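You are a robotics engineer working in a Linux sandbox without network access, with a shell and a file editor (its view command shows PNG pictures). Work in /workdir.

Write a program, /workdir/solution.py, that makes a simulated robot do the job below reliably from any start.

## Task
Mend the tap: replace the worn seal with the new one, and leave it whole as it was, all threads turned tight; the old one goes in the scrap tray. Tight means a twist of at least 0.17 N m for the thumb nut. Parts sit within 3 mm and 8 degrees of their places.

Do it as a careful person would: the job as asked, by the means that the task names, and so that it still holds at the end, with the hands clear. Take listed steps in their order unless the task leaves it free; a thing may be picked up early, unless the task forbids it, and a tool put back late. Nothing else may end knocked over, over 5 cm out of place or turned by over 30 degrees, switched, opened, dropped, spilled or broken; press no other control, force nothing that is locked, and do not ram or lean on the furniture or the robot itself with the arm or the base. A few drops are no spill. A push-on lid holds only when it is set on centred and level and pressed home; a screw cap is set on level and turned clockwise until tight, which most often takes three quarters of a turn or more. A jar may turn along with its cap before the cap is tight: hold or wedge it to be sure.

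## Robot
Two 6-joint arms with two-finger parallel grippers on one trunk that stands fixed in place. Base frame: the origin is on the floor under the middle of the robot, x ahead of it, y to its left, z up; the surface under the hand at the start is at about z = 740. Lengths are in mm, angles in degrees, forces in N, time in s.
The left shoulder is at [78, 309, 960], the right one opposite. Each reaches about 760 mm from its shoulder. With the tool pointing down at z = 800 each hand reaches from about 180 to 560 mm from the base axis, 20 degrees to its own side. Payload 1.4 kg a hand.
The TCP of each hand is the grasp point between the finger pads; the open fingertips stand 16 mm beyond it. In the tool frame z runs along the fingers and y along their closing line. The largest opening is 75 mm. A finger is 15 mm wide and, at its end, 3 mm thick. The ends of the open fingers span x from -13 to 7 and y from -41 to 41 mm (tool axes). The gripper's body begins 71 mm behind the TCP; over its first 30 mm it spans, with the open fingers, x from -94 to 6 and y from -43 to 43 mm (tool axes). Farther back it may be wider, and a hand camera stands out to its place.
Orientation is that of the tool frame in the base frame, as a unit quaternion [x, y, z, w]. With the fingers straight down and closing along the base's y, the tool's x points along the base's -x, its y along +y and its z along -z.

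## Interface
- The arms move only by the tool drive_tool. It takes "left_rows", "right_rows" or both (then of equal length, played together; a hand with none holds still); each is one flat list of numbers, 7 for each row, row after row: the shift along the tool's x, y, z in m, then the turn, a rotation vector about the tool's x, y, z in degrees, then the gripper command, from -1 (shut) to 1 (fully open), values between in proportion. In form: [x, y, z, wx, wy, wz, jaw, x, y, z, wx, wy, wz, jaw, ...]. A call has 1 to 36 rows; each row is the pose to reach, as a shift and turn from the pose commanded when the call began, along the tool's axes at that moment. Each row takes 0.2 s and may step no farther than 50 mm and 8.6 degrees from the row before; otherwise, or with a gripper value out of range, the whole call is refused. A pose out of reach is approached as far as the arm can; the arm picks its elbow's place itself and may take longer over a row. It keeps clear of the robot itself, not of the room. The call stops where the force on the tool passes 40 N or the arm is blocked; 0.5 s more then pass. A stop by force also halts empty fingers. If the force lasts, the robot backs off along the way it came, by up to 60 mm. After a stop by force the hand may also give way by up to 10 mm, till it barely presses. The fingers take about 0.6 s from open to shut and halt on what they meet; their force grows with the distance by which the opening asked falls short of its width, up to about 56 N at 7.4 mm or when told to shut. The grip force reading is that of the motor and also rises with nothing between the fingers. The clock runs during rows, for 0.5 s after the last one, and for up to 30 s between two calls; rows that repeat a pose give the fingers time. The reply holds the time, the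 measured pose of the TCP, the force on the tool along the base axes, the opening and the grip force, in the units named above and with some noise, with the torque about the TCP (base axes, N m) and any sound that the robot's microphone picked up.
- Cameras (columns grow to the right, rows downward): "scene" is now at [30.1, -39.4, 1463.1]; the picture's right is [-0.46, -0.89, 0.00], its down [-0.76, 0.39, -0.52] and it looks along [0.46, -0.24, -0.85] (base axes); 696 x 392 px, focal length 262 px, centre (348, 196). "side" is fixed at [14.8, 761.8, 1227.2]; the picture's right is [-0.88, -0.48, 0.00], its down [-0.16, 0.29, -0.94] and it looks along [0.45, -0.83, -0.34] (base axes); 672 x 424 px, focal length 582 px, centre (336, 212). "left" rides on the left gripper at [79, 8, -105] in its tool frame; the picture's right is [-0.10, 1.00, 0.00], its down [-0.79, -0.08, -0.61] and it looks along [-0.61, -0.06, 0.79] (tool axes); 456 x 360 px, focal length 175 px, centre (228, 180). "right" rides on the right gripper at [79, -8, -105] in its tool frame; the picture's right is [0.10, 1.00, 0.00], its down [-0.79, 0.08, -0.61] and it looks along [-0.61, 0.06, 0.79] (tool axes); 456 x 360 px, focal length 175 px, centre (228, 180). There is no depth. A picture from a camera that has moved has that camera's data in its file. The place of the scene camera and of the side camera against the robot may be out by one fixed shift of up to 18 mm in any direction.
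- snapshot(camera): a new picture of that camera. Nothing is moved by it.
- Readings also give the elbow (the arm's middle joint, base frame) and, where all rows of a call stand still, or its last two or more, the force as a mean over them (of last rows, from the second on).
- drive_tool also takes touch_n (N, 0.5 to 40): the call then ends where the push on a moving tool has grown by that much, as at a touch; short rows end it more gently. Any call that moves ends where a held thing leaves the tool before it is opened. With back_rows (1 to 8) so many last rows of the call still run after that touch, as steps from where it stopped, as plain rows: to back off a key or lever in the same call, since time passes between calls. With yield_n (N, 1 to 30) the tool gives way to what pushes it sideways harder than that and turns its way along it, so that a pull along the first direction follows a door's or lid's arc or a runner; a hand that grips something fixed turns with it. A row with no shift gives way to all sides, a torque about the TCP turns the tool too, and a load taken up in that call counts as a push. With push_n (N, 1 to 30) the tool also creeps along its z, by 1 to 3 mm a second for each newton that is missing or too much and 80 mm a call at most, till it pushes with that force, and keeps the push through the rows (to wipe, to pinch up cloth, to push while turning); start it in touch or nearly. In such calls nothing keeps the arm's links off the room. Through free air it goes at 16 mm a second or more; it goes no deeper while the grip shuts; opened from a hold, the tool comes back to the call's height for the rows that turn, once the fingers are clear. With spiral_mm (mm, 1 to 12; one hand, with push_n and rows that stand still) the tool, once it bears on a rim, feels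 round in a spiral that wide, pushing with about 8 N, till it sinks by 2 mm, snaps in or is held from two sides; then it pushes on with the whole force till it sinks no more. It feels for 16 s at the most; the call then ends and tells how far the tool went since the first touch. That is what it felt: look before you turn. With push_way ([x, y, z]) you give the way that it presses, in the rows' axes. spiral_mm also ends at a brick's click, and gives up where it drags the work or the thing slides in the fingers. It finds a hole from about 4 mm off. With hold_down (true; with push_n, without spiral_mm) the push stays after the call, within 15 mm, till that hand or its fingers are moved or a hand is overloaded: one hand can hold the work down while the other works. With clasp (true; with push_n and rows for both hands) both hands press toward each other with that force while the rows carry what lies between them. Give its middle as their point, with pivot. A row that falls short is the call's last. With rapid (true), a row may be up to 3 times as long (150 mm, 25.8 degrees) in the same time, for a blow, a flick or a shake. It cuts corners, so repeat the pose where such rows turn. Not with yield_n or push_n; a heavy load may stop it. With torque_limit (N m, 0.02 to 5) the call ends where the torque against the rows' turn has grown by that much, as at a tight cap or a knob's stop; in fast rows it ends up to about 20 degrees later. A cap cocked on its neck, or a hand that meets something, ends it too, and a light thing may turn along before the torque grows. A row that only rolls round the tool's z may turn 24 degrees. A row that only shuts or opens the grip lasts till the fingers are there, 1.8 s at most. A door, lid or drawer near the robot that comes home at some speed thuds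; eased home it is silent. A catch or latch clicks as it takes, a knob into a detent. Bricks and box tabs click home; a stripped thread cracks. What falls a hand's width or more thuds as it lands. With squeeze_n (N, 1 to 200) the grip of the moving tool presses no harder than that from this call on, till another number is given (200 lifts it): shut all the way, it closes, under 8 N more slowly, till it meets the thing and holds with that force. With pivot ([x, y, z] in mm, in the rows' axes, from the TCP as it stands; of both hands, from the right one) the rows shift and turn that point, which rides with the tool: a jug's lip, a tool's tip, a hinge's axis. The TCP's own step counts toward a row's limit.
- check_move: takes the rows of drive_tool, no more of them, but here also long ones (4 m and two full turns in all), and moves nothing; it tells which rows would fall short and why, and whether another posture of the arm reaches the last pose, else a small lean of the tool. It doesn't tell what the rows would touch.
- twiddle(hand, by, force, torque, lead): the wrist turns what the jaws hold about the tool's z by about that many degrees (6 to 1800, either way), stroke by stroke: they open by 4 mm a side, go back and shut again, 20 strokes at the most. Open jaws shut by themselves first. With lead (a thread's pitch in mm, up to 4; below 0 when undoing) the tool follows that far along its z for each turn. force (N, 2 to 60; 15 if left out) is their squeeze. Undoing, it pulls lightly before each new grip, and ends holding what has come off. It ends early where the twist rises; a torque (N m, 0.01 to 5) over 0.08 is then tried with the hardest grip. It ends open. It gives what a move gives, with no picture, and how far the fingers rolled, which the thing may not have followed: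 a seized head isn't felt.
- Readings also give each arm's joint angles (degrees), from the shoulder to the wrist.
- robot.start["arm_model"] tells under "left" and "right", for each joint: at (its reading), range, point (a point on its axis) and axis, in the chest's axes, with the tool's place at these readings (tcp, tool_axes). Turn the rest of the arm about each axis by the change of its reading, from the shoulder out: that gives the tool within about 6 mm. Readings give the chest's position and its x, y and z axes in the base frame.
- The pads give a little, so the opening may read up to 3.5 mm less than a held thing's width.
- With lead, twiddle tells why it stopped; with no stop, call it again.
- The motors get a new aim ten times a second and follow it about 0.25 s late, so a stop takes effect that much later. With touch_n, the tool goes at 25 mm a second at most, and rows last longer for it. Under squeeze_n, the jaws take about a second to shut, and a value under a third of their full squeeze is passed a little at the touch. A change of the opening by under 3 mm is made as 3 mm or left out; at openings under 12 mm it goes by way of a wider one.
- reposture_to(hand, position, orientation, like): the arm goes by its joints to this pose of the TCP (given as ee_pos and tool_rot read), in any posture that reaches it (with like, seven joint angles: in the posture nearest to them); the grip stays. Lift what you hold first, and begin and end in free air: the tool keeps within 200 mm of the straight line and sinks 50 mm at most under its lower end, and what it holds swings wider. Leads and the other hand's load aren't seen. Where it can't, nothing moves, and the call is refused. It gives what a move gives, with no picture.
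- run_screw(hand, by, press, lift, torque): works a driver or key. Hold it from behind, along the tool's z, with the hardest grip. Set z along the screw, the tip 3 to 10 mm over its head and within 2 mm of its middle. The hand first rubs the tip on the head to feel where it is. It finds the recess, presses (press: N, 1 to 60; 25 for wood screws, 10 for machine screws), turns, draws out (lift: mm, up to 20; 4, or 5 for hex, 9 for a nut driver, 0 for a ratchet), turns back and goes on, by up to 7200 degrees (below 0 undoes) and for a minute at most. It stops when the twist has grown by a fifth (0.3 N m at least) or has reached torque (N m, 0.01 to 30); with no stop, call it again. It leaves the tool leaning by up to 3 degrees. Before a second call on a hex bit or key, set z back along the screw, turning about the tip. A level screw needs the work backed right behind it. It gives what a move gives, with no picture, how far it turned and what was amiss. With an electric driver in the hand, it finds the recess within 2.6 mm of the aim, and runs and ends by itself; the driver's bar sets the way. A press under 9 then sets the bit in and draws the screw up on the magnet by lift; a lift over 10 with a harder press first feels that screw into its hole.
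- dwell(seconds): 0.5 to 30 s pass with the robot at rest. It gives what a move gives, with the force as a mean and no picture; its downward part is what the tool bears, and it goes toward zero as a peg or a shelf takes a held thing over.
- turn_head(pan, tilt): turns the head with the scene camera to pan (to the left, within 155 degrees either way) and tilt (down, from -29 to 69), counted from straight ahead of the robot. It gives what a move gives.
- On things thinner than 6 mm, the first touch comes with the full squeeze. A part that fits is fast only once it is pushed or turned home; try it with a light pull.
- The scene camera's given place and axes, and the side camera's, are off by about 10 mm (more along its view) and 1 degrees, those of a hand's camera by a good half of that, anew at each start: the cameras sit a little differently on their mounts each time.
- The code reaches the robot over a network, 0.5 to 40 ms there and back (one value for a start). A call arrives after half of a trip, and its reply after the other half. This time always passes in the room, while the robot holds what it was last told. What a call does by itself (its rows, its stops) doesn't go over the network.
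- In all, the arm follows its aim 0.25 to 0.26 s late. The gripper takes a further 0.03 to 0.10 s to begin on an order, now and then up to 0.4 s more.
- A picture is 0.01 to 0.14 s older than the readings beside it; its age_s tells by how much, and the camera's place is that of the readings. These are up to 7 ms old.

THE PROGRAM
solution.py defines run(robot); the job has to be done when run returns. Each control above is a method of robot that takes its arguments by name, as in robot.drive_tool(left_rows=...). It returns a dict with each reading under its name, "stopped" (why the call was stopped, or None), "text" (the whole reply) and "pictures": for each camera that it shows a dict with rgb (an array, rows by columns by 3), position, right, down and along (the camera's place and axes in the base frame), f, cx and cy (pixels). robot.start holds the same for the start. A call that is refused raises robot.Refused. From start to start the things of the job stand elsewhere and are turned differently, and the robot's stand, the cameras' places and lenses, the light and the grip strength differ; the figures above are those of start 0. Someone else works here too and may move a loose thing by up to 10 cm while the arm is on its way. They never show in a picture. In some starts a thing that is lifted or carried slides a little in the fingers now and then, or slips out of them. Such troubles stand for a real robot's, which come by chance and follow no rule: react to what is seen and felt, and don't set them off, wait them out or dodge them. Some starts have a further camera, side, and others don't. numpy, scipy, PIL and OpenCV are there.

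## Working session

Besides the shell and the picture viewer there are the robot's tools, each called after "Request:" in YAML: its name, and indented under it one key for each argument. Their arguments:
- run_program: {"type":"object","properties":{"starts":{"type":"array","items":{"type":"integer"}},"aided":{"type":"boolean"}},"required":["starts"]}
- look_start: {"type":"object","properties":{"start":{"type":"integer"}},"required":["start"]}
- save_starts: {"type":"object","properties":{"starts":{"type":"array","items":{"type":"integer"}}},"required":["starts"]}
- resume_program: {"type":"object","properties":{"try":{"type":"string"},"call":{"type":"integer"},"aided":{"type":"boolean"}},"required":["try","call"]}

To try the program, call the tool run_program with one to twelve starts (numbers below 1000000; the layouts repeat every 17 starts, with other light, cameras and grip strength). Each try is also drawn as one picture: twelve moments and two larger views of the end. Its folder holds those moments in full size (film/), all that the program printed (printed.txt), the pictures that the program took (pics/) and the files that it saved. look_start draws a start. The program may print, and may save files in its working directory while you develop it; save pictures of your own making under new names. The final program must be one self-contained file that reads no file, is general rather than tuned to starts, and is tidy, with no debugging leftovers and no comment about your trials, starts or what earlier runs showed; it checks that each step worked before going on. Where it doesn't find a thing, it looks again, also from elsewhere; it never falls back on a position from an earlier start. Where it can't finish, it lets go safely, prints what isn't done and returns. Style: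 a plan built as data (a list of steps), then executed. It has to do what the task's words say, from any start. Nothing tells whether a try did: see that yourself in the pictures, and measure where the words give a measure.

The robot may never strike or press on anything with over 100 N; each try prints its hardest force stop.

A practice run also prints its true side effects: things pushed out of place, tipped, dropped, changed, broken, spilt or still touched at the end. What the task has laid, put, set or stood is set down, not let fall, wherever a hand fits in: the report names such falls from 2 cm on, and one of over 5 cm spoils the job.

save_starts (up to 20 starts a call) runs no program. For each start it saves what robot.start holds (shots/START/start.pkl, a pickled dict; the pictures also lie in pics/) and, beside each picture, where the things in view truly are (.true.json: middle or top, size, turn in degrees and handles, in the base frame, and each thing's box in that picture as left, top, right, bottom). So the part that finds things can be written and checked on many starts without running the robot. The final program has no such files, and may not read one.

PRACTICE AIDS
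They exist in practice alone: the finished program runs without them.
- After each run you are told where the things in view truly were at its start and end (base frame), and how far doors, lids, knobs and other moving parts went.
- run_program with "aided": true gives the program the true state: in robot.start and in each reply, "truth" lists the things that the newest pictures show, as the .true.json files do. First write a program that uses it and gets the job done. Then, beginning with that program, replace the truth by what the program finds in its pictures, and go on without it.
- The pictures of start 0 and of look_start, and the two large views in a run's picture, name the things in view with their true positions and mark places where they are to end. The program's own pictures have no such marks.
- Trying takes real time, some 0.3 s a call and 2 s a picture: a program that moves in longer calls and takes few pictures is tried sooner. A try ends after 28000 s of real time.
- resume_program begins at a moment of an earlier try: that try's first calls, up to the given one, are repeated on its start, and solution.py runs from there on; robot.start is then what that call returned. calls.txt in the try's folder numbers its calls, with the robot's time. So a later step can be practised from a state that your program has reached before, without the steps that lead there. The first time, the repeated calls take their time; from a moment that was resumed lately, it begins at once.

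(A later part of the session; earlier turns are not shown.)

```bash
cd /workdir; ls; ls src dev; wc -l src/*
```

```text
__pycache__
build.sh
dev
pics
runs
shots
solution.py
src
src_019
src_020
src_022
start0
dev:
blob.py
blob.sh
bundle.py
common.py
d1.py
d2.py
dbg.py
dims.py
ed.py
exp1.py
exp2.py
exp3.py
exp4.py
exp5.py
geo.py
hooks.py
kin.py
kin2.py
lib0.py
lim.py
load.py
mont.py
moved.py
r2.py
raw.py
replay.py
show.py
sum.sh
t1.py
t10.py
t11.py
t12.py
t13.py
t14.py
t15.py
t16.py
t2.py
t3.py
t4.py
t5.py
t6.py
t7.py
v1.pkl
x1.py
x2.py
z2.py
zoom.py

src:
a_geo.py
b_shapes.py
c_vision.py
d_arm.py
e_rig.py
f_hands.py
g_job.py
  115 src/a_geo.py
  163 src/b_shapes.py
  200 src/c_vision.py
  263 src/d_arm.py
  251 src/e_rig.py
  290 src/f_hands.py
  359 src/g_job.py
 1641 total
```

```bash
cd /workdir; cat src/a_geo.py src/b_shapes.py
```

```text
"""Mend the filling tap: strip it down to the seal, swap the seal, build it up again and tighten it.

Lengths are in mm and angles in degrees. The work is planned in the stand's frame: its origin lies on the
board under the middle of the tap, z is up, the studs stand along y and the lever is on the side of -x.
The arms are soft and misread their place, so every pose that matters comes from the hand cameras, by
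fitting the edges of simple solids to the pictures.
"""
import itertools
from dataclasses import dataclass

import cv2
import numpy as np
from scipy.ndimage import gaussian_filter1d
from scipy.spatial.transform import Rotation


class Trouble(Exception):
    """A step did not work."""


class Stopped(Trouble):
    """The robot has stopped a move."""


class Lost(Trouble):
    """A part is not where it was believed to be."""

    def __init__(self, part):
        super().__init__(f'the {part.name} is not where it was')
        self.part = part


# ---------------------------------------------------------------- poses

UP = np.array([0.0, 0.0, 1.0])


def pose(p=(0, 0, 0), R=None):
    T = np.eye(4)
    T[:3, 3] = p
    if R is not None:
        T[:3, :3] = R
    return T


def inv(T):
    return pose(-T[:3, :3].T @ T[:3, 3], T[:3, :3].T)


def apply(T, P):
    return np.asarray(P, float) @ T[:3, :3].T + T[:3, 3]


def rot(v):
    return cv2.Rodrigues(np.radians(np.asarray(v, float)))[0]


def rotvec(R):
    return Rotation.from_matrix(R[:3, :3]).as_rotvec(degrees=True)


def nudge(T, d, about=None):
    """T turned by d[3:] about a point and shifted by d[:3], all in the outer frame."""
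    about = T[:3, 3] if about is None else np.asarray(about, float)
    R = rot(d[3:])
    return pose(R @ (T[:3, 3] - about) + about + d[:3], R @ T[:3, :3])


def gap(A, B):
    """The nudge that takes B to A."""
    return np.r_[A[:3, 3] - B[:3, 3], rotvec(A[:3, :3] @ B[:3, :3].T)]


def between(poses, step, turn):
    """Poses along straight lines from the first of them through the others, in steps no longer than these."""
    for A, B in zip(poses, poses[1:]):
        d = gap(B, A)
        pieces = int(max(norm(d[:3]) / step, norm(d[3:]) / turn)) + 1
        yield from (nudge(A, d * (k + 1) / pieces) for k in range(pieces))


def raised(T, dz):
    return pose(T[:3, 3] + dz * UP, T[:3, :3])


def flat(x, y, z=0.0, yaw=0.0):
    return pose((x, y, z), rot(yaw * UP))


def yaw_of(T):
    return np.degrees(np.arctan2(-T[0, 1], T[1, 1]))


def lean_of(T):
    return np.degrees(np.arccos(np.clip(T[2, 2], -1, 1)))


def hand_pose(point, yaw, tilt):
    """The fingers down at a point, closing level, reaching out by tilt toward the heading yaw."""
    return pose(point, rot(yaw * UP) @ rot((0, 180 - tilt, 0)))


def wrapped(angle):
    return (angle + 180) % 360 - 180


def both(R):
    """A turn of axes, for shifts and turns alike."""
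    return np.kron(np.eye(2), R[:3, :3])


def norm(v):
    return np.linalg.norm(v, axis=-1)


# ---------------------------------------------------------------- shapes

def oblong(hx, hy, r=0.0, at=(0, 0), n=5):
    corners = np.array([(1, 1), (-1, 1), (-1, -1), (1, -1)], float)
    if r == 0:
        return corners * (hx, hy) + at
    arcs = np.radians(90 * np.arange(4)[:, None] + np.linspace(0, 90, n))
    rounded = (corners * (hx - r, hy - r))[:, None] + r * np.stack([np.cos(arcs), np.sin(arcs)], -1)
    return rounded.reshape(-1, 2) + at


def disc(r, at=(0, 0), n=32):
    a = np.arange(n) * 2 * np.pi / n
    return np.c_[np.cos(a), np.sin(a)] * r * (0.5 + 0.5 / np.cos(np.pi / n)) + at


class Solid:
    """A convex prism or frustum. cue tells how its outline looks in a picture, crease how its inner edges do."""

    def __init__(self, outline, z0, z1, cue=None, crease=None, top=None, T=None, step=3.0, foot=True, rim=True):
        self.cue, self.crease = cue, crease
        n = len(outline)
        lo = np.c_[outline, np.full(n, z0)]
        hi = np.c_[outline if top is None else top, np.full(n, z1)]
        after = np.roll(np.arange(n), -1)
        sides = np.cross(lo[after] - lo, hi - lo)
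        normals = np.vstack([sides / norm(sides)[:, None], UP, -UP])
        anchors = np.vstack([lo, hi[0], lo[0]])
        edges = [(hi[i], hi[after[i]], i, n) for i in range(n) if rim]
        edges += [(lo[i], lo[after[i]], i, n + 1) for i in range(n) if foot]
        edges += [(lo[i], hi[i], (i - 1) % n, i) for i in range(n) if z1 - z0 > 3]
        points, tangents, faces = [], [], []
        for a, b, face, other in edges:
            k = max(1, round(norm(b - a) / step))
            points.append(a + (b - a) * ((np.arange(k) + 0.5) / k)[:, None])
            tangents += [(b - a) / norm(b - a)] * k
            faces += [(face, other)] * k
        T = np.eye(4) if T is None else T
        self.points, self.corners = apply(T, np.vstack(points)), apply(T, np.vstack([lo, hi]))
        self.tangents, self.normals = np.array(tangents) @ T[:3, :3].T, normals @ T[:3, :3].T
        self.faces = np.array(faces)
        self.offsets = (self.normals * apply(T, anchors)).sum(1)
        self.sharp = (self.normals[self.faces[:, 0]] * self.normals[self.faces[:, 1]]).sum(1) < 0.6
        self.middle = self.corners.mean(0)
        self.radius = norm(self.corners - self.middle).max()

    def hides(self, eye, P, margin=-0.3):
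        """Which of the points P lie behind this solid, grown by margin, as seen from eye."""
        hidden = np.zeros(len(P), bool)
        rays = P - eye
        near = norm(np.cross(rays, self.middle - eye)) < (self.radius + 3 + margin) * norm(rays)
        slope = rays[near] @ self.normals.T
        with np.errstate(divide='ignore', invalid='ignore'):
            t = (self.offsets + margin - self.normals @ eye) / slope
        enter, leave = np.where(slope < 0, t, -np.inf).max(1), np.where(slope > 0, t, np.inf).min(1)
        hidden[near] = (enter < leave) & (enter < 1) & (leave > 0)
        return hidden

    def distance(self, P):
        return (P @ self.normals.T - self.offsets).max(1)


def spot(r, z, cue, at=(0, 0)):
    """A round mark or opening in a top face."""
    return Solid(disc(r, at, 24), z - 0.1, z + 0.01, cue, foot=False)


STUDS = [(0, 46.0), (0, -46.0)]
STUD_TOP = 104.0
BOARD_THICKNESS = 12.0
SIDEWAYS = pose(R=rot((0, -90, 0)))

BOARD = [Solid(oblong(130, 350), -BOARD_THICKNESS, 0, 'green', step=10)]
STAND = [
    Solid(oblong(55.2, 75.2, 3.5, n=3), 2.8, 16, 'on green'),
    Solid(oblong(5, 40.4, at=(-43.1, 0)), 17.9, 18, 'light', 'light', foot=False),
    Solid(disc(16), 16, 36),
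    Solid(oblong(23.2, 56.2, 8), 36, 46.1, 'any', 'any'),
    Solid(disc(21.5), 46, 48),
    *(Solid(disc(2.8, at, 12), 48, STUD_TOP, 'any', foot=False) for at in STUDS),
]
TRAY = [Solid(oblong(40.9, 49.9, 9), 0, 27.5, 'red', top=oblong(45.5, 54.5, 9))]
NUT = [
    Solid(disc(7, n=16), 0, 5, 'any', rim=False),
    Solid(disc(12.2), 5, 16, 'any', rim=False),
    spot(12.1, 16, 'brass'),
    *(Solid(disc(3, n=24), z - 0.05, z + 0.05, 'dark') for z in (0, 16)),
]
FLANGE = [
    Solid(oblong(23.2, 56.2, 8), 0.7, 9.7, 'any', 'any'),
    Solid(disc(14), 9, 14, 'any', foot=False),
    Solid(disc(9), 14, 58, 'any', foot=False),
    *(spot(3.1, 9.7, 'dark', at) for at in STUDS),
]
BODY = [
    Solid(disc(23.5), 0, 34.4, 'any', 'any', foot=False),
    spot(7.1, 34.4, 'dark'),
    Solid(disc(7, (18.5, 0), 12), 20, 28.5, T=SIDEWAYS),
    Solid(disc(5.5, (18.5, 0), 6), 28.5, 34.5, T=SIDEWAYS),
    Solid(oblong(1, 19, at=(-29.5, -11)), 11.5, 25.9, 'any'),
    Solid(oblong(2.8, 29.1, at=(-29.5, -58.4)), 10.8, 26.8, 'red'),
    *(Solid(oblong(9, 16.5, 4, at=(0, y), n=3), 9.6, 25.7, 'any', 'any') for y in (39.7, -39.7)),
    *(Solid(disc(7, at, 20), 0, 34.3, 'any', 'any', foot=False) for at in STUDS),
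    *(spot(3.6, 34.3, 'dark', at) for at in STUDS),
]
SEAL = [Solid(disc(18.1), 0, 11.6, 'any', 'any'), spot(9.5, 11.6, 'any')]

# The hand's frame has the tool's axes and lies at the middle of the pads' ends, a little past the TCP.
PADS = pose((-4, 0, 9))
# Sections of a finger in the tool's frame: z, back x, front x, thickness.
FINGER = [(16, -7.5, 2.9, 2.5), (8, -15.3, 3.0, 4.2), (-2, -22.8, 3.2, 5.7), (-14, -30.1, 3.3, 8.5),
          (-30, -38.8, 3.5, 15.3), (-50, -70.0, 3.8, 23.4), (-66, -90.0, 4.0, 30.0)]
FINGERTIP = 17.5  # how far past the TCP a finger touches


def fingers(opening):
    solids = []
    for side in (1, -1):
        cuts = [oblong((front - back) / 2, t / 2, at=((front + back) / 2, side * (opening + t) / 2))
                for _, back, front, t in FINGER]
        for i in range(len(FINGER) - 1):
            solids.append(Solid(cuts[i + 1], FINGER[i + 1][0], FINGER[i][0], 'dark' if i < 4 else None, top=cuts[i],
                                T=inv(PADS), step=1.5, foot=False, rim=i == 0))
    return solids + [Solid(oblong(52, 62, at=(-44, 0)), -130, -58, T=inv(PADS), step=15)]


def hand_cloud(opening):
    """Points all over the fingers, the front of the gripper and the camera, in the hand's frame."""
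    sections = np.array(FINGER[::-1])
    points = []
    for z in np.linspace(-66, FINGERTIP, 22):
        back, front, t = (np.interp(z, sections[:, 0], column) for column in sections[:, 1:].T)
        points += [(x, side * (opening / 2 + y), z) for x in np.linspace(back, front, int((front - back) / 6) + 2)
                   for y in (0, t / 2, t) for side in (1, -1)]
    points += itertools.product(range(-96, 9, 8), range(-64, 65, 8), [-68])
    points += itertools.product(range(55, 112, 8), range(-32, 33, 8), range(-135, -86, 12))
    return apply(inv(PADS), points)


class Relief:
    """The height of the board and of what stands on it, with each thing grown sideways by a margin."""

    def __init__(self, parts, margin, ground=0.0):
        self.height = np.full((400, 600), ground - BOARD_THICKNESS, np.float32)
        blocks = [BOARD[0].corners + ground * UP]
        blocks += [apply(part.pose, solid.corners) for part in parts for solid in part.solids]
        for corners in sorted(blocks, key=lambda c: c[:, 2].max()):
            if corners[:, 2].max() >= ground - BOARD_THICKNESS:
                hull = cv2.convexHull(self.cells(corners)[:, ::-1].copy())
                cv2.fillConvexPoly(self.height, hull, corners[:, 2].max())
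        self.height = cv2.dilate(self.height, cv2.getStructuringElement(cv2.MORPH_ELLIPSE, (margin + 1,) * 2))

    def cells(self, P):
        size = np.array(self.height.shape)
        return np.clip(np.rint(P[:, :2] / 2 + size // 2), 0, size - 1).astype(np.int32)

    def under(self, P):
        return self.height[tuple(self.cells(P).T)]

    def room(self, P):
        return (P[:, 2] - self.under(P)).min()
```

```bash
cd /workdir; cat src/c_vision.py
```

```text
# ---------------------------------------------------------------- pictures

# Weights of red, green and blue that fall from the inside of an outline to its outside.
CUES = {'green': (-0.5, 1, -0.5), 'on green': (0.5, -1, 0.5), 'red': (1, -0.7, -0.3), 'brass': (0.8, 0.1, -0.9),
        'light': (0.4, 0.3, 0.3), 'dark': (-0.4, -0.3, -0.3)}


class Picture:
    def __init__(self, data):
        self.rgb = np.asarray(data['rgb'])
        self.image = self.rgb.astype(np.float32)
        self.focal = float(data['f'])
        self.centre = np.array([data['cx'], data['cy']], float) - 0.5
        axes = np.column_stack([data['right'], data['down'], data['along']])
        self.read = pose(data['position'], Rotation.from_matrix(axes).as_matrix())
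        self.size = np.array(self.rgb.shape[1::-1])

    def project(self, P):
        return self.focal * P[..., :2] / np.maximum(P[..., 2:], 1e-3) + self.centre

    def ray(self, uv):
        uv = np.asarray(uv, float)
        return np.concatenate([(uv - self.centre) / self.focal, np.ones(uv.shape[:-1] + (1,))], -1)

    def shows(self, P, margin=3):
        uv = self.project(P)
        return (P[..., 2] > 25) & (uv > margin).all(-1) & (uv < self.size - 1 - margin).all(-1)

    def sample(self, uv):
        uv = uv.astype(np.float32)
        return cv2.remap(self.image, uv[..., 0], uv[..., 1], cv2.INTER_CUBIC, borderMode=cv2.BORDER_REPLICATE)


def unhidden(P, groups, margin):
    """Which points of the camera's frame no solid hides; groups holds (solids, pose in the camera's frame)."""
    free = np.ones(len(P), bool)
    for solids, T in groups:
        back = inv(T)
        local = apply(back, P)
        for solid in solids:
            free[free] = ~solid.hides(back[:3, 3], local[free], margin)
    return free


def outline(pic, solids, T, others=()):
    """The edge points that a thing at T in the camera's frame shows, with their outward normals in the picture."""
    eye = inv(T)[:3, 3]
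    points, tangents, middles, cues = [], [], [], []
    for solid in solids:
        front = (solid.normals @ eye > solid.offsets)[solid.faces]
        for chosen, cue in ((front[:, 0] != front[:, 1], solid.cue), (front.all(1) & solid.sharp, solid.crease)):
            if cue:
                points.append(solid.points[chosen])
                tangents.append(solid.tangents[chosen])
                middles.append(np.tile(solid.middle, (chosen.sum(), 1)))
                cues += [cue] * chosen.sum()
    points = np.vstack(points)
    P = apply(T, points)
    seen = pic.shows(P)
    seen[seen] = unhidden(P[seen], [(solids, T)], -0.3)
    seen[seen] = unhidden(P[seen], others, 0.8)
    planes = np.cross(P, np.vstack(tangents) @ T[:3, :3].T)
    planes *= -np.sign((planes * apply(T, np.vstack(middles))).sum(1))[:, None]
    edges = dict(point=points, uv=pic.project(P), cue=np.array(cues),
                 normal=planes[:, :2] / np.maximum(norm(planes[:, :2]), 1e-9)[:, None])
    return {key: value[seen] for key, value in edges.items()}


def seek(pic, edges, reach):
    """How far along each normal the likeliest edge lies, in pixels, and how clear it is (0 to 1)."""
    t = np.arange(-reach - 2, reach + 2.01, 0.5)
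    line = edges['uv'][:, None] + edges['normal'][:, None] * t[:, None]
    along = (edges['normal'][:, ::-1] * (1, -1))[:, None]
    profile = sum(pic.sample(line + k * along) for k in (-1, 0, 1)) / 3
    fall = -2 * gaussian_filter1d(profile, 1.3, axis=1, order=1)
    strength = norm(fall) / 1.7
    for cue, weights in CUES.items():
        strength[edges['cue'] == cue] = fall[edges['cue'] == cue] @ weights
    strength = strength[:, 3:-3] / np.sqrt(np.maximum(profile.mean((1, 2)), 25) / 100)[:, None]
    t, mid = t[4:-4], strength[:, 1:-1]
    peak = (mid >= strength[:, :-2]) & (mid > strength[:, 2:]) & (mid > 2)
    merit = np.where(peak, np.sqrt(np.abs(mid)) * np.exp(-0.5 * (t / (0.8 * reach)) ** 2), 0)
    best, rows = merit.argmax(1), np.arange(len(merit))
    a, b, c = (strength[rows, best + k] for k in range(3))
    found = merit.max(1) > 0
    offset = t[best] + 0.25 * (a - c) / np.minimum(a - 2 * b + c, -1e-6)
    return np.where(found, offset, 0), np.where(found, np.minimum(b / 8, 1), 0)


def sensitivity(pic, P, normals, about):
    """How far each edge point moves along its normal for a nudge about a point."""
    g = np.c_[normals, -(normals * P[:, :2]).sum(1) / P[:, 2]] * (pic.focal / P[:, 2:])
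    return np.c_[g, np.radians(np.cross(P - about, g))]


class Fit:
    """The pose of a thing in a camera's frame, from its edges and from a guess with the covariance spread.

    Nudges are taken about the thing's origin. score is the share of its visible edges that were found.
    """

    def __init__(self, pic, solids, guess, spread, others=(), start=np.zeros(6)):
        self.T, self.score, self.gain = nudge(guess, start), 0.0, np.zeros((6, 6))
        edges = outline(pic, solids, self.T, others)
        self.count = len(edges['uv'])
        if self.count < 8:
            return
        J = sensitivity(pic, apply(guess, edges['point']), edges['normal'], guess[:3, 3])
        doubt = (1.2 if start.any() else 3) * np.sqrt(np.percentile((J @ spread * J).sum(1), 80))
        belief = np.linalg.inv(spread)
        for reach in [r for r in (30, 22, 16, 11, 8, 6, 4) if r < doubt] + [3, 3, 2, 2]:
            edges = outline(pic, solids, self.T, others)
            coloured = edges['cue'] != 'any'
            if reach > 5 and coloured.sum() > 20:
                edges = {key: value[coloured] for key, value in edges.items()}
            if len(edges['uv']) < 8:
                self.score = 0.0
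                return
            offset, clear = seek(pic, edges, reach)
            goal = edges['uv'] + edges['normal'] * offset[:, None]
            for scale in reach * np.array([0.5, 0.35, 0.25, 0.25]):
                P = apply(self.T, edges['point'])
                miss = ((goal - pic.project(P)) * edges['normal']).sum(1)
                J = sensitivity(pic, P, edges['normal'], self.T[:3, 3])
                weight = 0.25 * clear / (scale * (1 + (miss / scale) ** 2)) ** 2
                self.gain = J.T @ (J * weight[:, None])
                pull = J.T @ (weight * miss) + belief @ gap(guess, self.T)
                self.T = nudge(self.T, np.linalg.solve(self.gain + belief, pull))
            self.score = np.mean((clear > 0.3) & (np.abs(miss) < 0.8))
            self.count = len(miss)


def best_fit(pic, solids, guess, spread, others=()):
    """The best of the fits that begin at the guess and round it, since a fit may halt at the wrong edges."""
    best = Fit(pic, solids, guess, spread, others)
    variances, axes = np.linalg.eigh(spread[:3, :3])
    for variance, axis, far in [(v, a, far) for v, a in zip(variances, axes.T) for far in (1.5, -1.5) if v > 1]:
        if best.score < 0.88:
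            fit = Fit(pic, solids, guess, spread, others, far * spread[:, :3] @ axis / np.sqrt(variance))
            best = fit if fit.score > best.score + 0.02 and fit.count > 0.7 * best.count else best
    return best


def cover(pic, groups, size, corner=(0, 0), zoom=1.0):
    """Which pixels of a picture, or of an enlarged piece of it, these groups of solids cover."""
    mask = np.zeros(size[::-1], np.uint8)
    for solids, T in groups:
        for P in (apply(T, solid.corners) for solid in solids):
            if P[:, 2].min() > 10:
                cv2.fillConvexPoly(mask, cv2.convexHull(np.int32(16 * zoom * (pic.project(P) - corner))), 1, shift=4)
    return mask


def greenness(rgb):
    return np.log((np.maximum(rgb[..., 1], 0) + 6) / (np.maximum(rgb[..., 0], 0) + 6))


def brassiness(rgb):
    red, green, blue = np.moveaxis(rgb + 6, -1, 0)
    return np.clip(3 * np.log(red / blue) - 1.4, 0, 1) * (green > 0.52 * red)


class Blot:
    """Something unknown in a picture. filled tells which pixels show it, telling which ones could have."""

    SIDE = 96

    def __init__(self, pic, view, filled, telling):
        self.pic, self.view, self.camera = pic, view, inv(view)
        x, y, width, height = cv2.boundingRect(np.uint8(filled > 0.5))
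        half = 0.9 * max(width, height) + 3
        self.corner, self.zoom = np.array([x + width / 2, y + height / 2]) - half, self.SIDE / 2 / half
        enlarge = self.zoom * np.c_[np.eye(2), -self.corner]
        self.filled, self.telling = (cv2.warpAffine(np.float32(a), enlarge, (self.SIDE,) * 2) for a in (filled, telling))
        self.area = filled.sum() * (apply(view, self.point(self.filled, 10))[2] / pic.focal) ** 2

    def point(self, mask, z):
        """The point at the height z that is seen in the middle of a mask."""
        moments = cv2.moments(mask + np.float32(1e-6))
        middle = np.array([moments['m10'], moments['m01']]) / moments['m00']
        ray, eye = self.camera[:3, :3] @ self.pic.ray(self.corner + middle / self.zoom), self.camera[:3, 3]
        return eye + ray * (z - eye[2]) / min(ray[2], -0.01)

    def match(self, kind, T, rounds=3):
        """Slide a thing from T till it covers the blot; gives how well it does (0 to 1), and its pose."""
        z = np.mean(kind.span(T))
        for k in range(rounds + 1):
            mask = cover(self.pic, [(kind.solids, self.view @ T)], (self.SIDE,) * 2, self.corner, self.zoom)
            shown = mask * self.telling
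            if k < rounds:
                T = pose(self.point(self.filled, z) - self.point(shown, z)) @ T
        either = np.maximum(shown, self.filled).sum() + 0.2 * (mask - shown).sum()
        return np.minimum(shown, self.filled).sum() / either, T


def spread_of(sigmas, axes):
    """The covariance of a nudge with these errors along and about the given axes."""
    return both(axes) @ np.diag(np.square(sigmas)) @ both(axes).T
```

```bash
cd /workdir; cat src/d_arm.py
```

```text
# ---------------------------------------------------------------- arms

PLAY = np.array([0.18, 0.08, 0.03, 0.02, 0.07, 0.07])  # how far each link trails its motor's reading
FRICTION = np.array([0.32, 1.15, 0.75, 0.65, 0.6, 0.55]) + PLAY  # how far each link trails its command
SLIP = np.array([0.12, 0.16, 0.2, 0.2, 0.12, 0.15])  # how unevenly each joint comes to rest
STIFFNESS = np.array([80.0, 50, 100, 9.5, 8.5, 10])  # N m a radian
LAG = np.array([0, 0, 0, 0.6, 0.6, 0.6])  # by how many rows the wrist follows later than the arm
SHOULDER = np.eye(6)[1]
WIDEST = 75.0


class Arm:
    """One arm: its kinematics, and moves in the board's frame that lead each joint by its friction."""

    def __init__(self, rig, side, index):
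        start = rig.robot.start
        model = start['arm_model'][side]
        chest = pose(start['chest position'], np.transpose(start['chest axes']))
        self.rig, self.robot, self.side = rig, rig.robot, side
        self.sign = 1 if side == 'left' else -1
        self.errors = slice(6 * index, 6 * index + 6)
        self.used = [i for i, (low, high) in enumerate(model['range']) if high > low]
        self.zero = np.array(model['at'])[self.used]
        self.limits = np.array(model['range'])[self.used]
        self.pivots = apply(chest, np.array(model['point'])[self.used])
        axes = np.array(model['axis'])[self.used] @ chest[:3, :3].T
        self.axes = axes / norm(axes)[:, None]
        tool_axes = Rotation.from_matrix(np.transpose(model['tool_axes'])).as_matrix()
        self.home = chest @ pose(model['tcp'], tool_axes) @ PADS
        self.q, self.slack = np.array(start[side + '_joint angles'], float)[self.used], np.zeros(6)
        self.note(start)
        self.command = self.forward(self.q)[0]
        self.mount_read = inv(Picture(start['pictures'][side]).read) @ self.forward(self.q)[0]
        self.mount, self.mount_score = self.mount_read, 0.0
        self.trail = np.c_[np.zeros(6), FRICTION, np.ones(6)]  # each joint's sag, friction and give under load
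        self.trail_spread = np.array([np.diag([0.4, 0.25 * f, 0.25]) ** 2 for f in FRICTION])
        self.trusted = self.trail.copy()  # the same, from before the hand last came near anything
        self.way, self.turned = np.zeros(6), self.q
        self.stale = False  # whether a stop has left the commanded pose in doubt
        self.load = 0.0
        self.jaw = WIDEST
        self.travel = np.zeros(6)

    # ---- kinematics in the base frame

    def forward(self, q):
        """The hand's pose at these joint angles, and its nudge for a degree of each joint."""
        T, axes, pivots = np.eye(4), [], []
        for axis, pivot, angle in zip(self.axes, self.pivots, q - self.zero):
            axes.append(T[:3, :3] @ axis)
            pivots.append(apply(T, pivot))
            R = rot(axis * angle)
            T = T @ pose(pivot - R @ pivot, R)
        T = T @ self.home
        return T, np.c_[np.radians(np.cross(axes, T[:3, 3] - pivots)), axes].T

    def inverse(self, goal, q):
        """The joint angles near q that come nearest to the goal, and how far off they stay."""
        for _ in range(40):
            T, J = self.forward(q)
            miss = gap(goal, T)
            if norm(miss) < 0.02:
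                break
            step = np.linalg.solve(J.T @ J + 1e-3 * np.eye(6), J.T @ miss)
            q = q + step * min(1, 15 / np.abs(step).max())
        return q, norm(miss)

    def read(self, motors):
        self.q = np.clip(self.q, motors - PLAY, motors + PLAY)
        self.slack = self.q - motors

    def note(self, reply):
        q = np.array(reply[self.side + '_joint angles'], float)[self.used]
        T, J = self.forward(q)
        tcp = (T @ inv(PADS))[:3, 3]
        fine = J[:3].T @ np.linalg.solve(J[:3] @ J[:3].T + 10 * np.eye(3), reply[self.side + '_ee_pos'] - tcp)
        self.read(q + fine)
        self.opening = float(reply[self.side + '_opening'])
        self.force = np.array(reply[self.side + '_force'], float)
        self.torque = np.array(reply[self.side + '_torque'], float)

    # ---- poses in the board's frame

    @property
    def error(self):
        return self.rig.state[self.errors]

    def pose_at(self, q):
        return inv(self.rig.board) @ self.forward(q + self.error)[0]

    @property
    def pose(self):
        return self.pose_at(self.q)

    def joints(self, T, near=None):
        """The readings at which the hand truly is at T, or None."""
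        near = np.array([-self.heading(T), 35, 80, 35, 90, 0]) if near is None else near + self.error
        q, miss = self.inverse(self.rig.board @ T, near)
        inside = (q > self.limits[:, 0] + 3) & (q < self.limits[:, 1] - 3)
        return q - self.error if miss < 0.02 and inside.all() and q[2] > 22 else None

    def must_reach(self, T, near):
        q = self.joints(T, near)
        if q is None:
            raise Trouble(f'the {self.side} hand cannot reach its goal')
        return q

    def reaches(self, *poses):
        """Whether the hand gets to all these poses with the elbow well bent."""
        return all(q is not None and q[2] > 38 for q in map(self.joints, poses))

    def offset(self, T):
        return T[:2, 3] - apply(inv(self.rig.board), self.pivots[0])[:2]

    def heading(self, T):
        """The direction from the arm's base to a pose."""
        return np.degrees(np.arctan2(*self.offset(T)[::-1]))

    # ---- moves

    def burden(self, q, way):
        """For each joint, what its sag, its friction and its give are multiplied by."""
        levers = np.degrees(self.forward(q)[1][2]) / 1000
        strain = 1 + SHOULDER * 1.5 * (np.abs(levers) - 0.45)
        return np.c_[np.ones(6), way * strain, np.degrees(levers * self.load / STIFFNESS)]

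    def drive(self, q, way):
        """The command that draws the joints to q, each coming this way."""
        return q + (self.burden(q, way) * self.trail).sum(1)

    def learn(self, command, moved):
        """Improve what is known of the joints from where they came to rest in free air, or stuck."""
        if self.stale:
            return
        surprise = np.clip(command - self.drive(self.q, self.way), -1, 1)
        stuck = ~moved & (surprise * self.way > 0.2)
        self.trail_spread[stuck, 0, 0] += 0.3 * surprise[stuck] ** 2
        for j in np.flatnonzero(moved | stuck):
            h, P = self.burden(self.q, self.way)[j], self.trail_spread[j]
            gain = P @ h / (h @ P @ h + SLIP[j] ** 2)
            self.trail[j] += gain * surprise[j]
            P -= np.outer(gain, h @ P)

    def send(self, commands, jaw=None, **options):
        """Set the fingers to an opening, then play joint commands as rows."""
        jaw = self.jaw if jaw is None else jaw
        pace = 3 if options.get('rapid') else 1
        poses = [self.command] * (jaw != self.jaw)
        poses += between([self.command] + [self.forward(q)[0] for q in commands], 46 * pace, 8.5 * pace)
        for first in range(0, len(poses), 36):
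            frame, numbers = PADS @ inv(self.command), []
            for T in poses[first:first + 36]:
                step = frame @ T @ inv(PADS)
                numbers += [*(step[:3, 3] / 1000), *rotvec(step), 2 * jaw / WIDEST - 1]
            before = self.q
            reply = self.robot.drive_tool(**{self.side + '_rows': [float(x) for x in numbers]}, **options)
            self.note(reply)
            self.command, self.jaw = T, jaw
            self.travel += np.abs(self.q - before)
            self.trail_spread[:, 0, 0] += np.minimum(0.004 * norm(self.q - before), 0.25) ** 2
            if reply['stopped']:
                self.way, self.stale = np.zeros(6), True
                self.command = self.forward(self.q - self.slack)[0]
                raise Stopped(f"the {self.side} hand was stopped: {reply['stopped']}")

    def reset(self, T):
        """Go by the joints to a pose in the base frame; from then on the commanded pose is known."""
        tcp = T @ inv(PADS)
        like = np.zeros(7)
        like[self.used] = self.q
        self.note(self.robot.reposture_to(hand=self.side, position=tcp[:3, 3].tolist(), like=like.tolist(),
                                          orientation=Rotation.from_matrix(tcp[:3, :3]).as_quat().tolist()))
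        self.command, self.way, self.stale = T, np.zeros(6), False

    def route(self, poses, step, turn, since):
        """Joint angles along straight lines through the poses."""
        path, q = [], since
        for T in between([self.pose_at(since), *poses], step, turn):
            q = self.must_reach(T, q)
            path.append(q)
        return path

    def lead(self, path, since):
        """The commands that draw the joints along a path against friction and lag, and then hold its end."""
        commands, at, around = [], since, [since, *path, path[-1]]
        for last, q, coming in zip(around, path, around[2:]):
            moves = np.abs(q - at) > 0.15
            way = np.where(moves, np.sign(q - at), self.way)
            self.turned = np.where(way != self.way, at, self.turned)
            self.way, at = way, np.where(moves, q, at)
            commands.append(self.drive(q, way) + LAG * (coming - last) / 2)
        return commands + [self.drive(path[-1], self.way)]

    def follow(self, paths, jaw=None, free=True, **options):
        """Run along paths of joint angles, pausing after each; free tells that the hand ends in free air."""
        before, since, commands = self.q, self.q, []
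        for path in paths:
            commands += self.lead(path, since)
            since = path[-1]
        self.send(commands + commands[-1:], jaw, **options)
        self.q = self.q - (self.way != 0) * (self.slack + self.way * PLAY)
        if free:
            self.learn(commands[-1], ((self.q - self.turned) * self.way > 0.4) & (np.abs(self.q - before) > 0.4))

    def move(self, *poses, step=25.0, turn=5.0, **options):
        """Move along straight lines through the poses."""
        self.follow(self.legs(poses, step, turn), **options)

    def legs(self, poses, step, turn):
        paths = []
        for T in poses:
            paths.append(self.route([T], step, turn, paths[-1][-1] if paths else self.q))
        return paths

    def swung(self, T, rise):
        """Where the hand gets from T when the shoulder alone lifts it by rise."""
        q = self.must_reach(T, self.q)
        return self.pose_at(q + SHOULDER * rise / self.forward(q)[1][2, 1])

    def dip(self, depth):
        """Lower the hand by the shoulder alone, which keeps it on a known line."""
        self.way = SHOULDER.copy()
        fall = -SHOULDER * depth / self.forward(self.q)[1][2, 1]
        self.send([self.drive(self.q + share * fall, self.way) for share in (0.25, 0.5, 0.75, 1, 1)])

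    def grip(self, jaw, **options):
        """Set the fingers while the joints rest in the middle of their friction."""
        self.way = np.zeros(6)
        self.send([self.drive(self.q, 0)])
        self.send([self.drive(self.q, 0)], jaw, **options)

    def settle(self, goal, within, height, yaw=2.0, point=(0, 0, 0), tries=6):
        """Bring a point of the hand to where it is at the goal, moving as few joints as will do."""
        scale = 1 / np.array([within, within, height, 1.2, 1.2, yaw])
        offset = pose(point)
        urge = np.zeros(6)
        for _ in range(tries):
            miss = gap(goal @ offset, self.pose @ offset) * scale
            if max(norm(miss[:2]), abs(miss[2]), norm(miss[3:5]), abs(miss[5])) < 1:
                return True
            J = both(inv(self.rig.board)) @ self.forward(self.q + self.error)[1]
            J[:3] += np.radians(np.cross(J[3:].T, self.pose[:3, :3] @ offset[:3, 3])).T
            J *= scale[:, None]
            choices = [(norm(miss) ** 2, ())]
            for joints in map(list, itertools.chain(*(itertools.combinations(range(6), n) for n in range(1, 7)))):
                step = np.zeros(6)
                step[joints] = np.linalg.lstsq(J[:, joints], miss, rcond=None)[0]
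                cost = norm(miss - J @ step) ** 2 + np.sum((J * SLIP)[:, joints] ** 2)
                choices.append((cost, tuple(step)))
            step = np.array(min(choices)[1])
            if not step.any():
                return True
            before, way = self.q, np.sign(step)
            urge = np.where(way == self.way, urge, 0)
            self.way, self.turned = way, before
            command = self.drive(self.q + step + way * urge, way)
            self.send([command] * 3)
            moved = (self.q - before) * way
            self.learn(command, moved > 0.25)
            urge = np.where((way != 0) & (moved < 0.08), urge + 0.2, 0)
        return False
```

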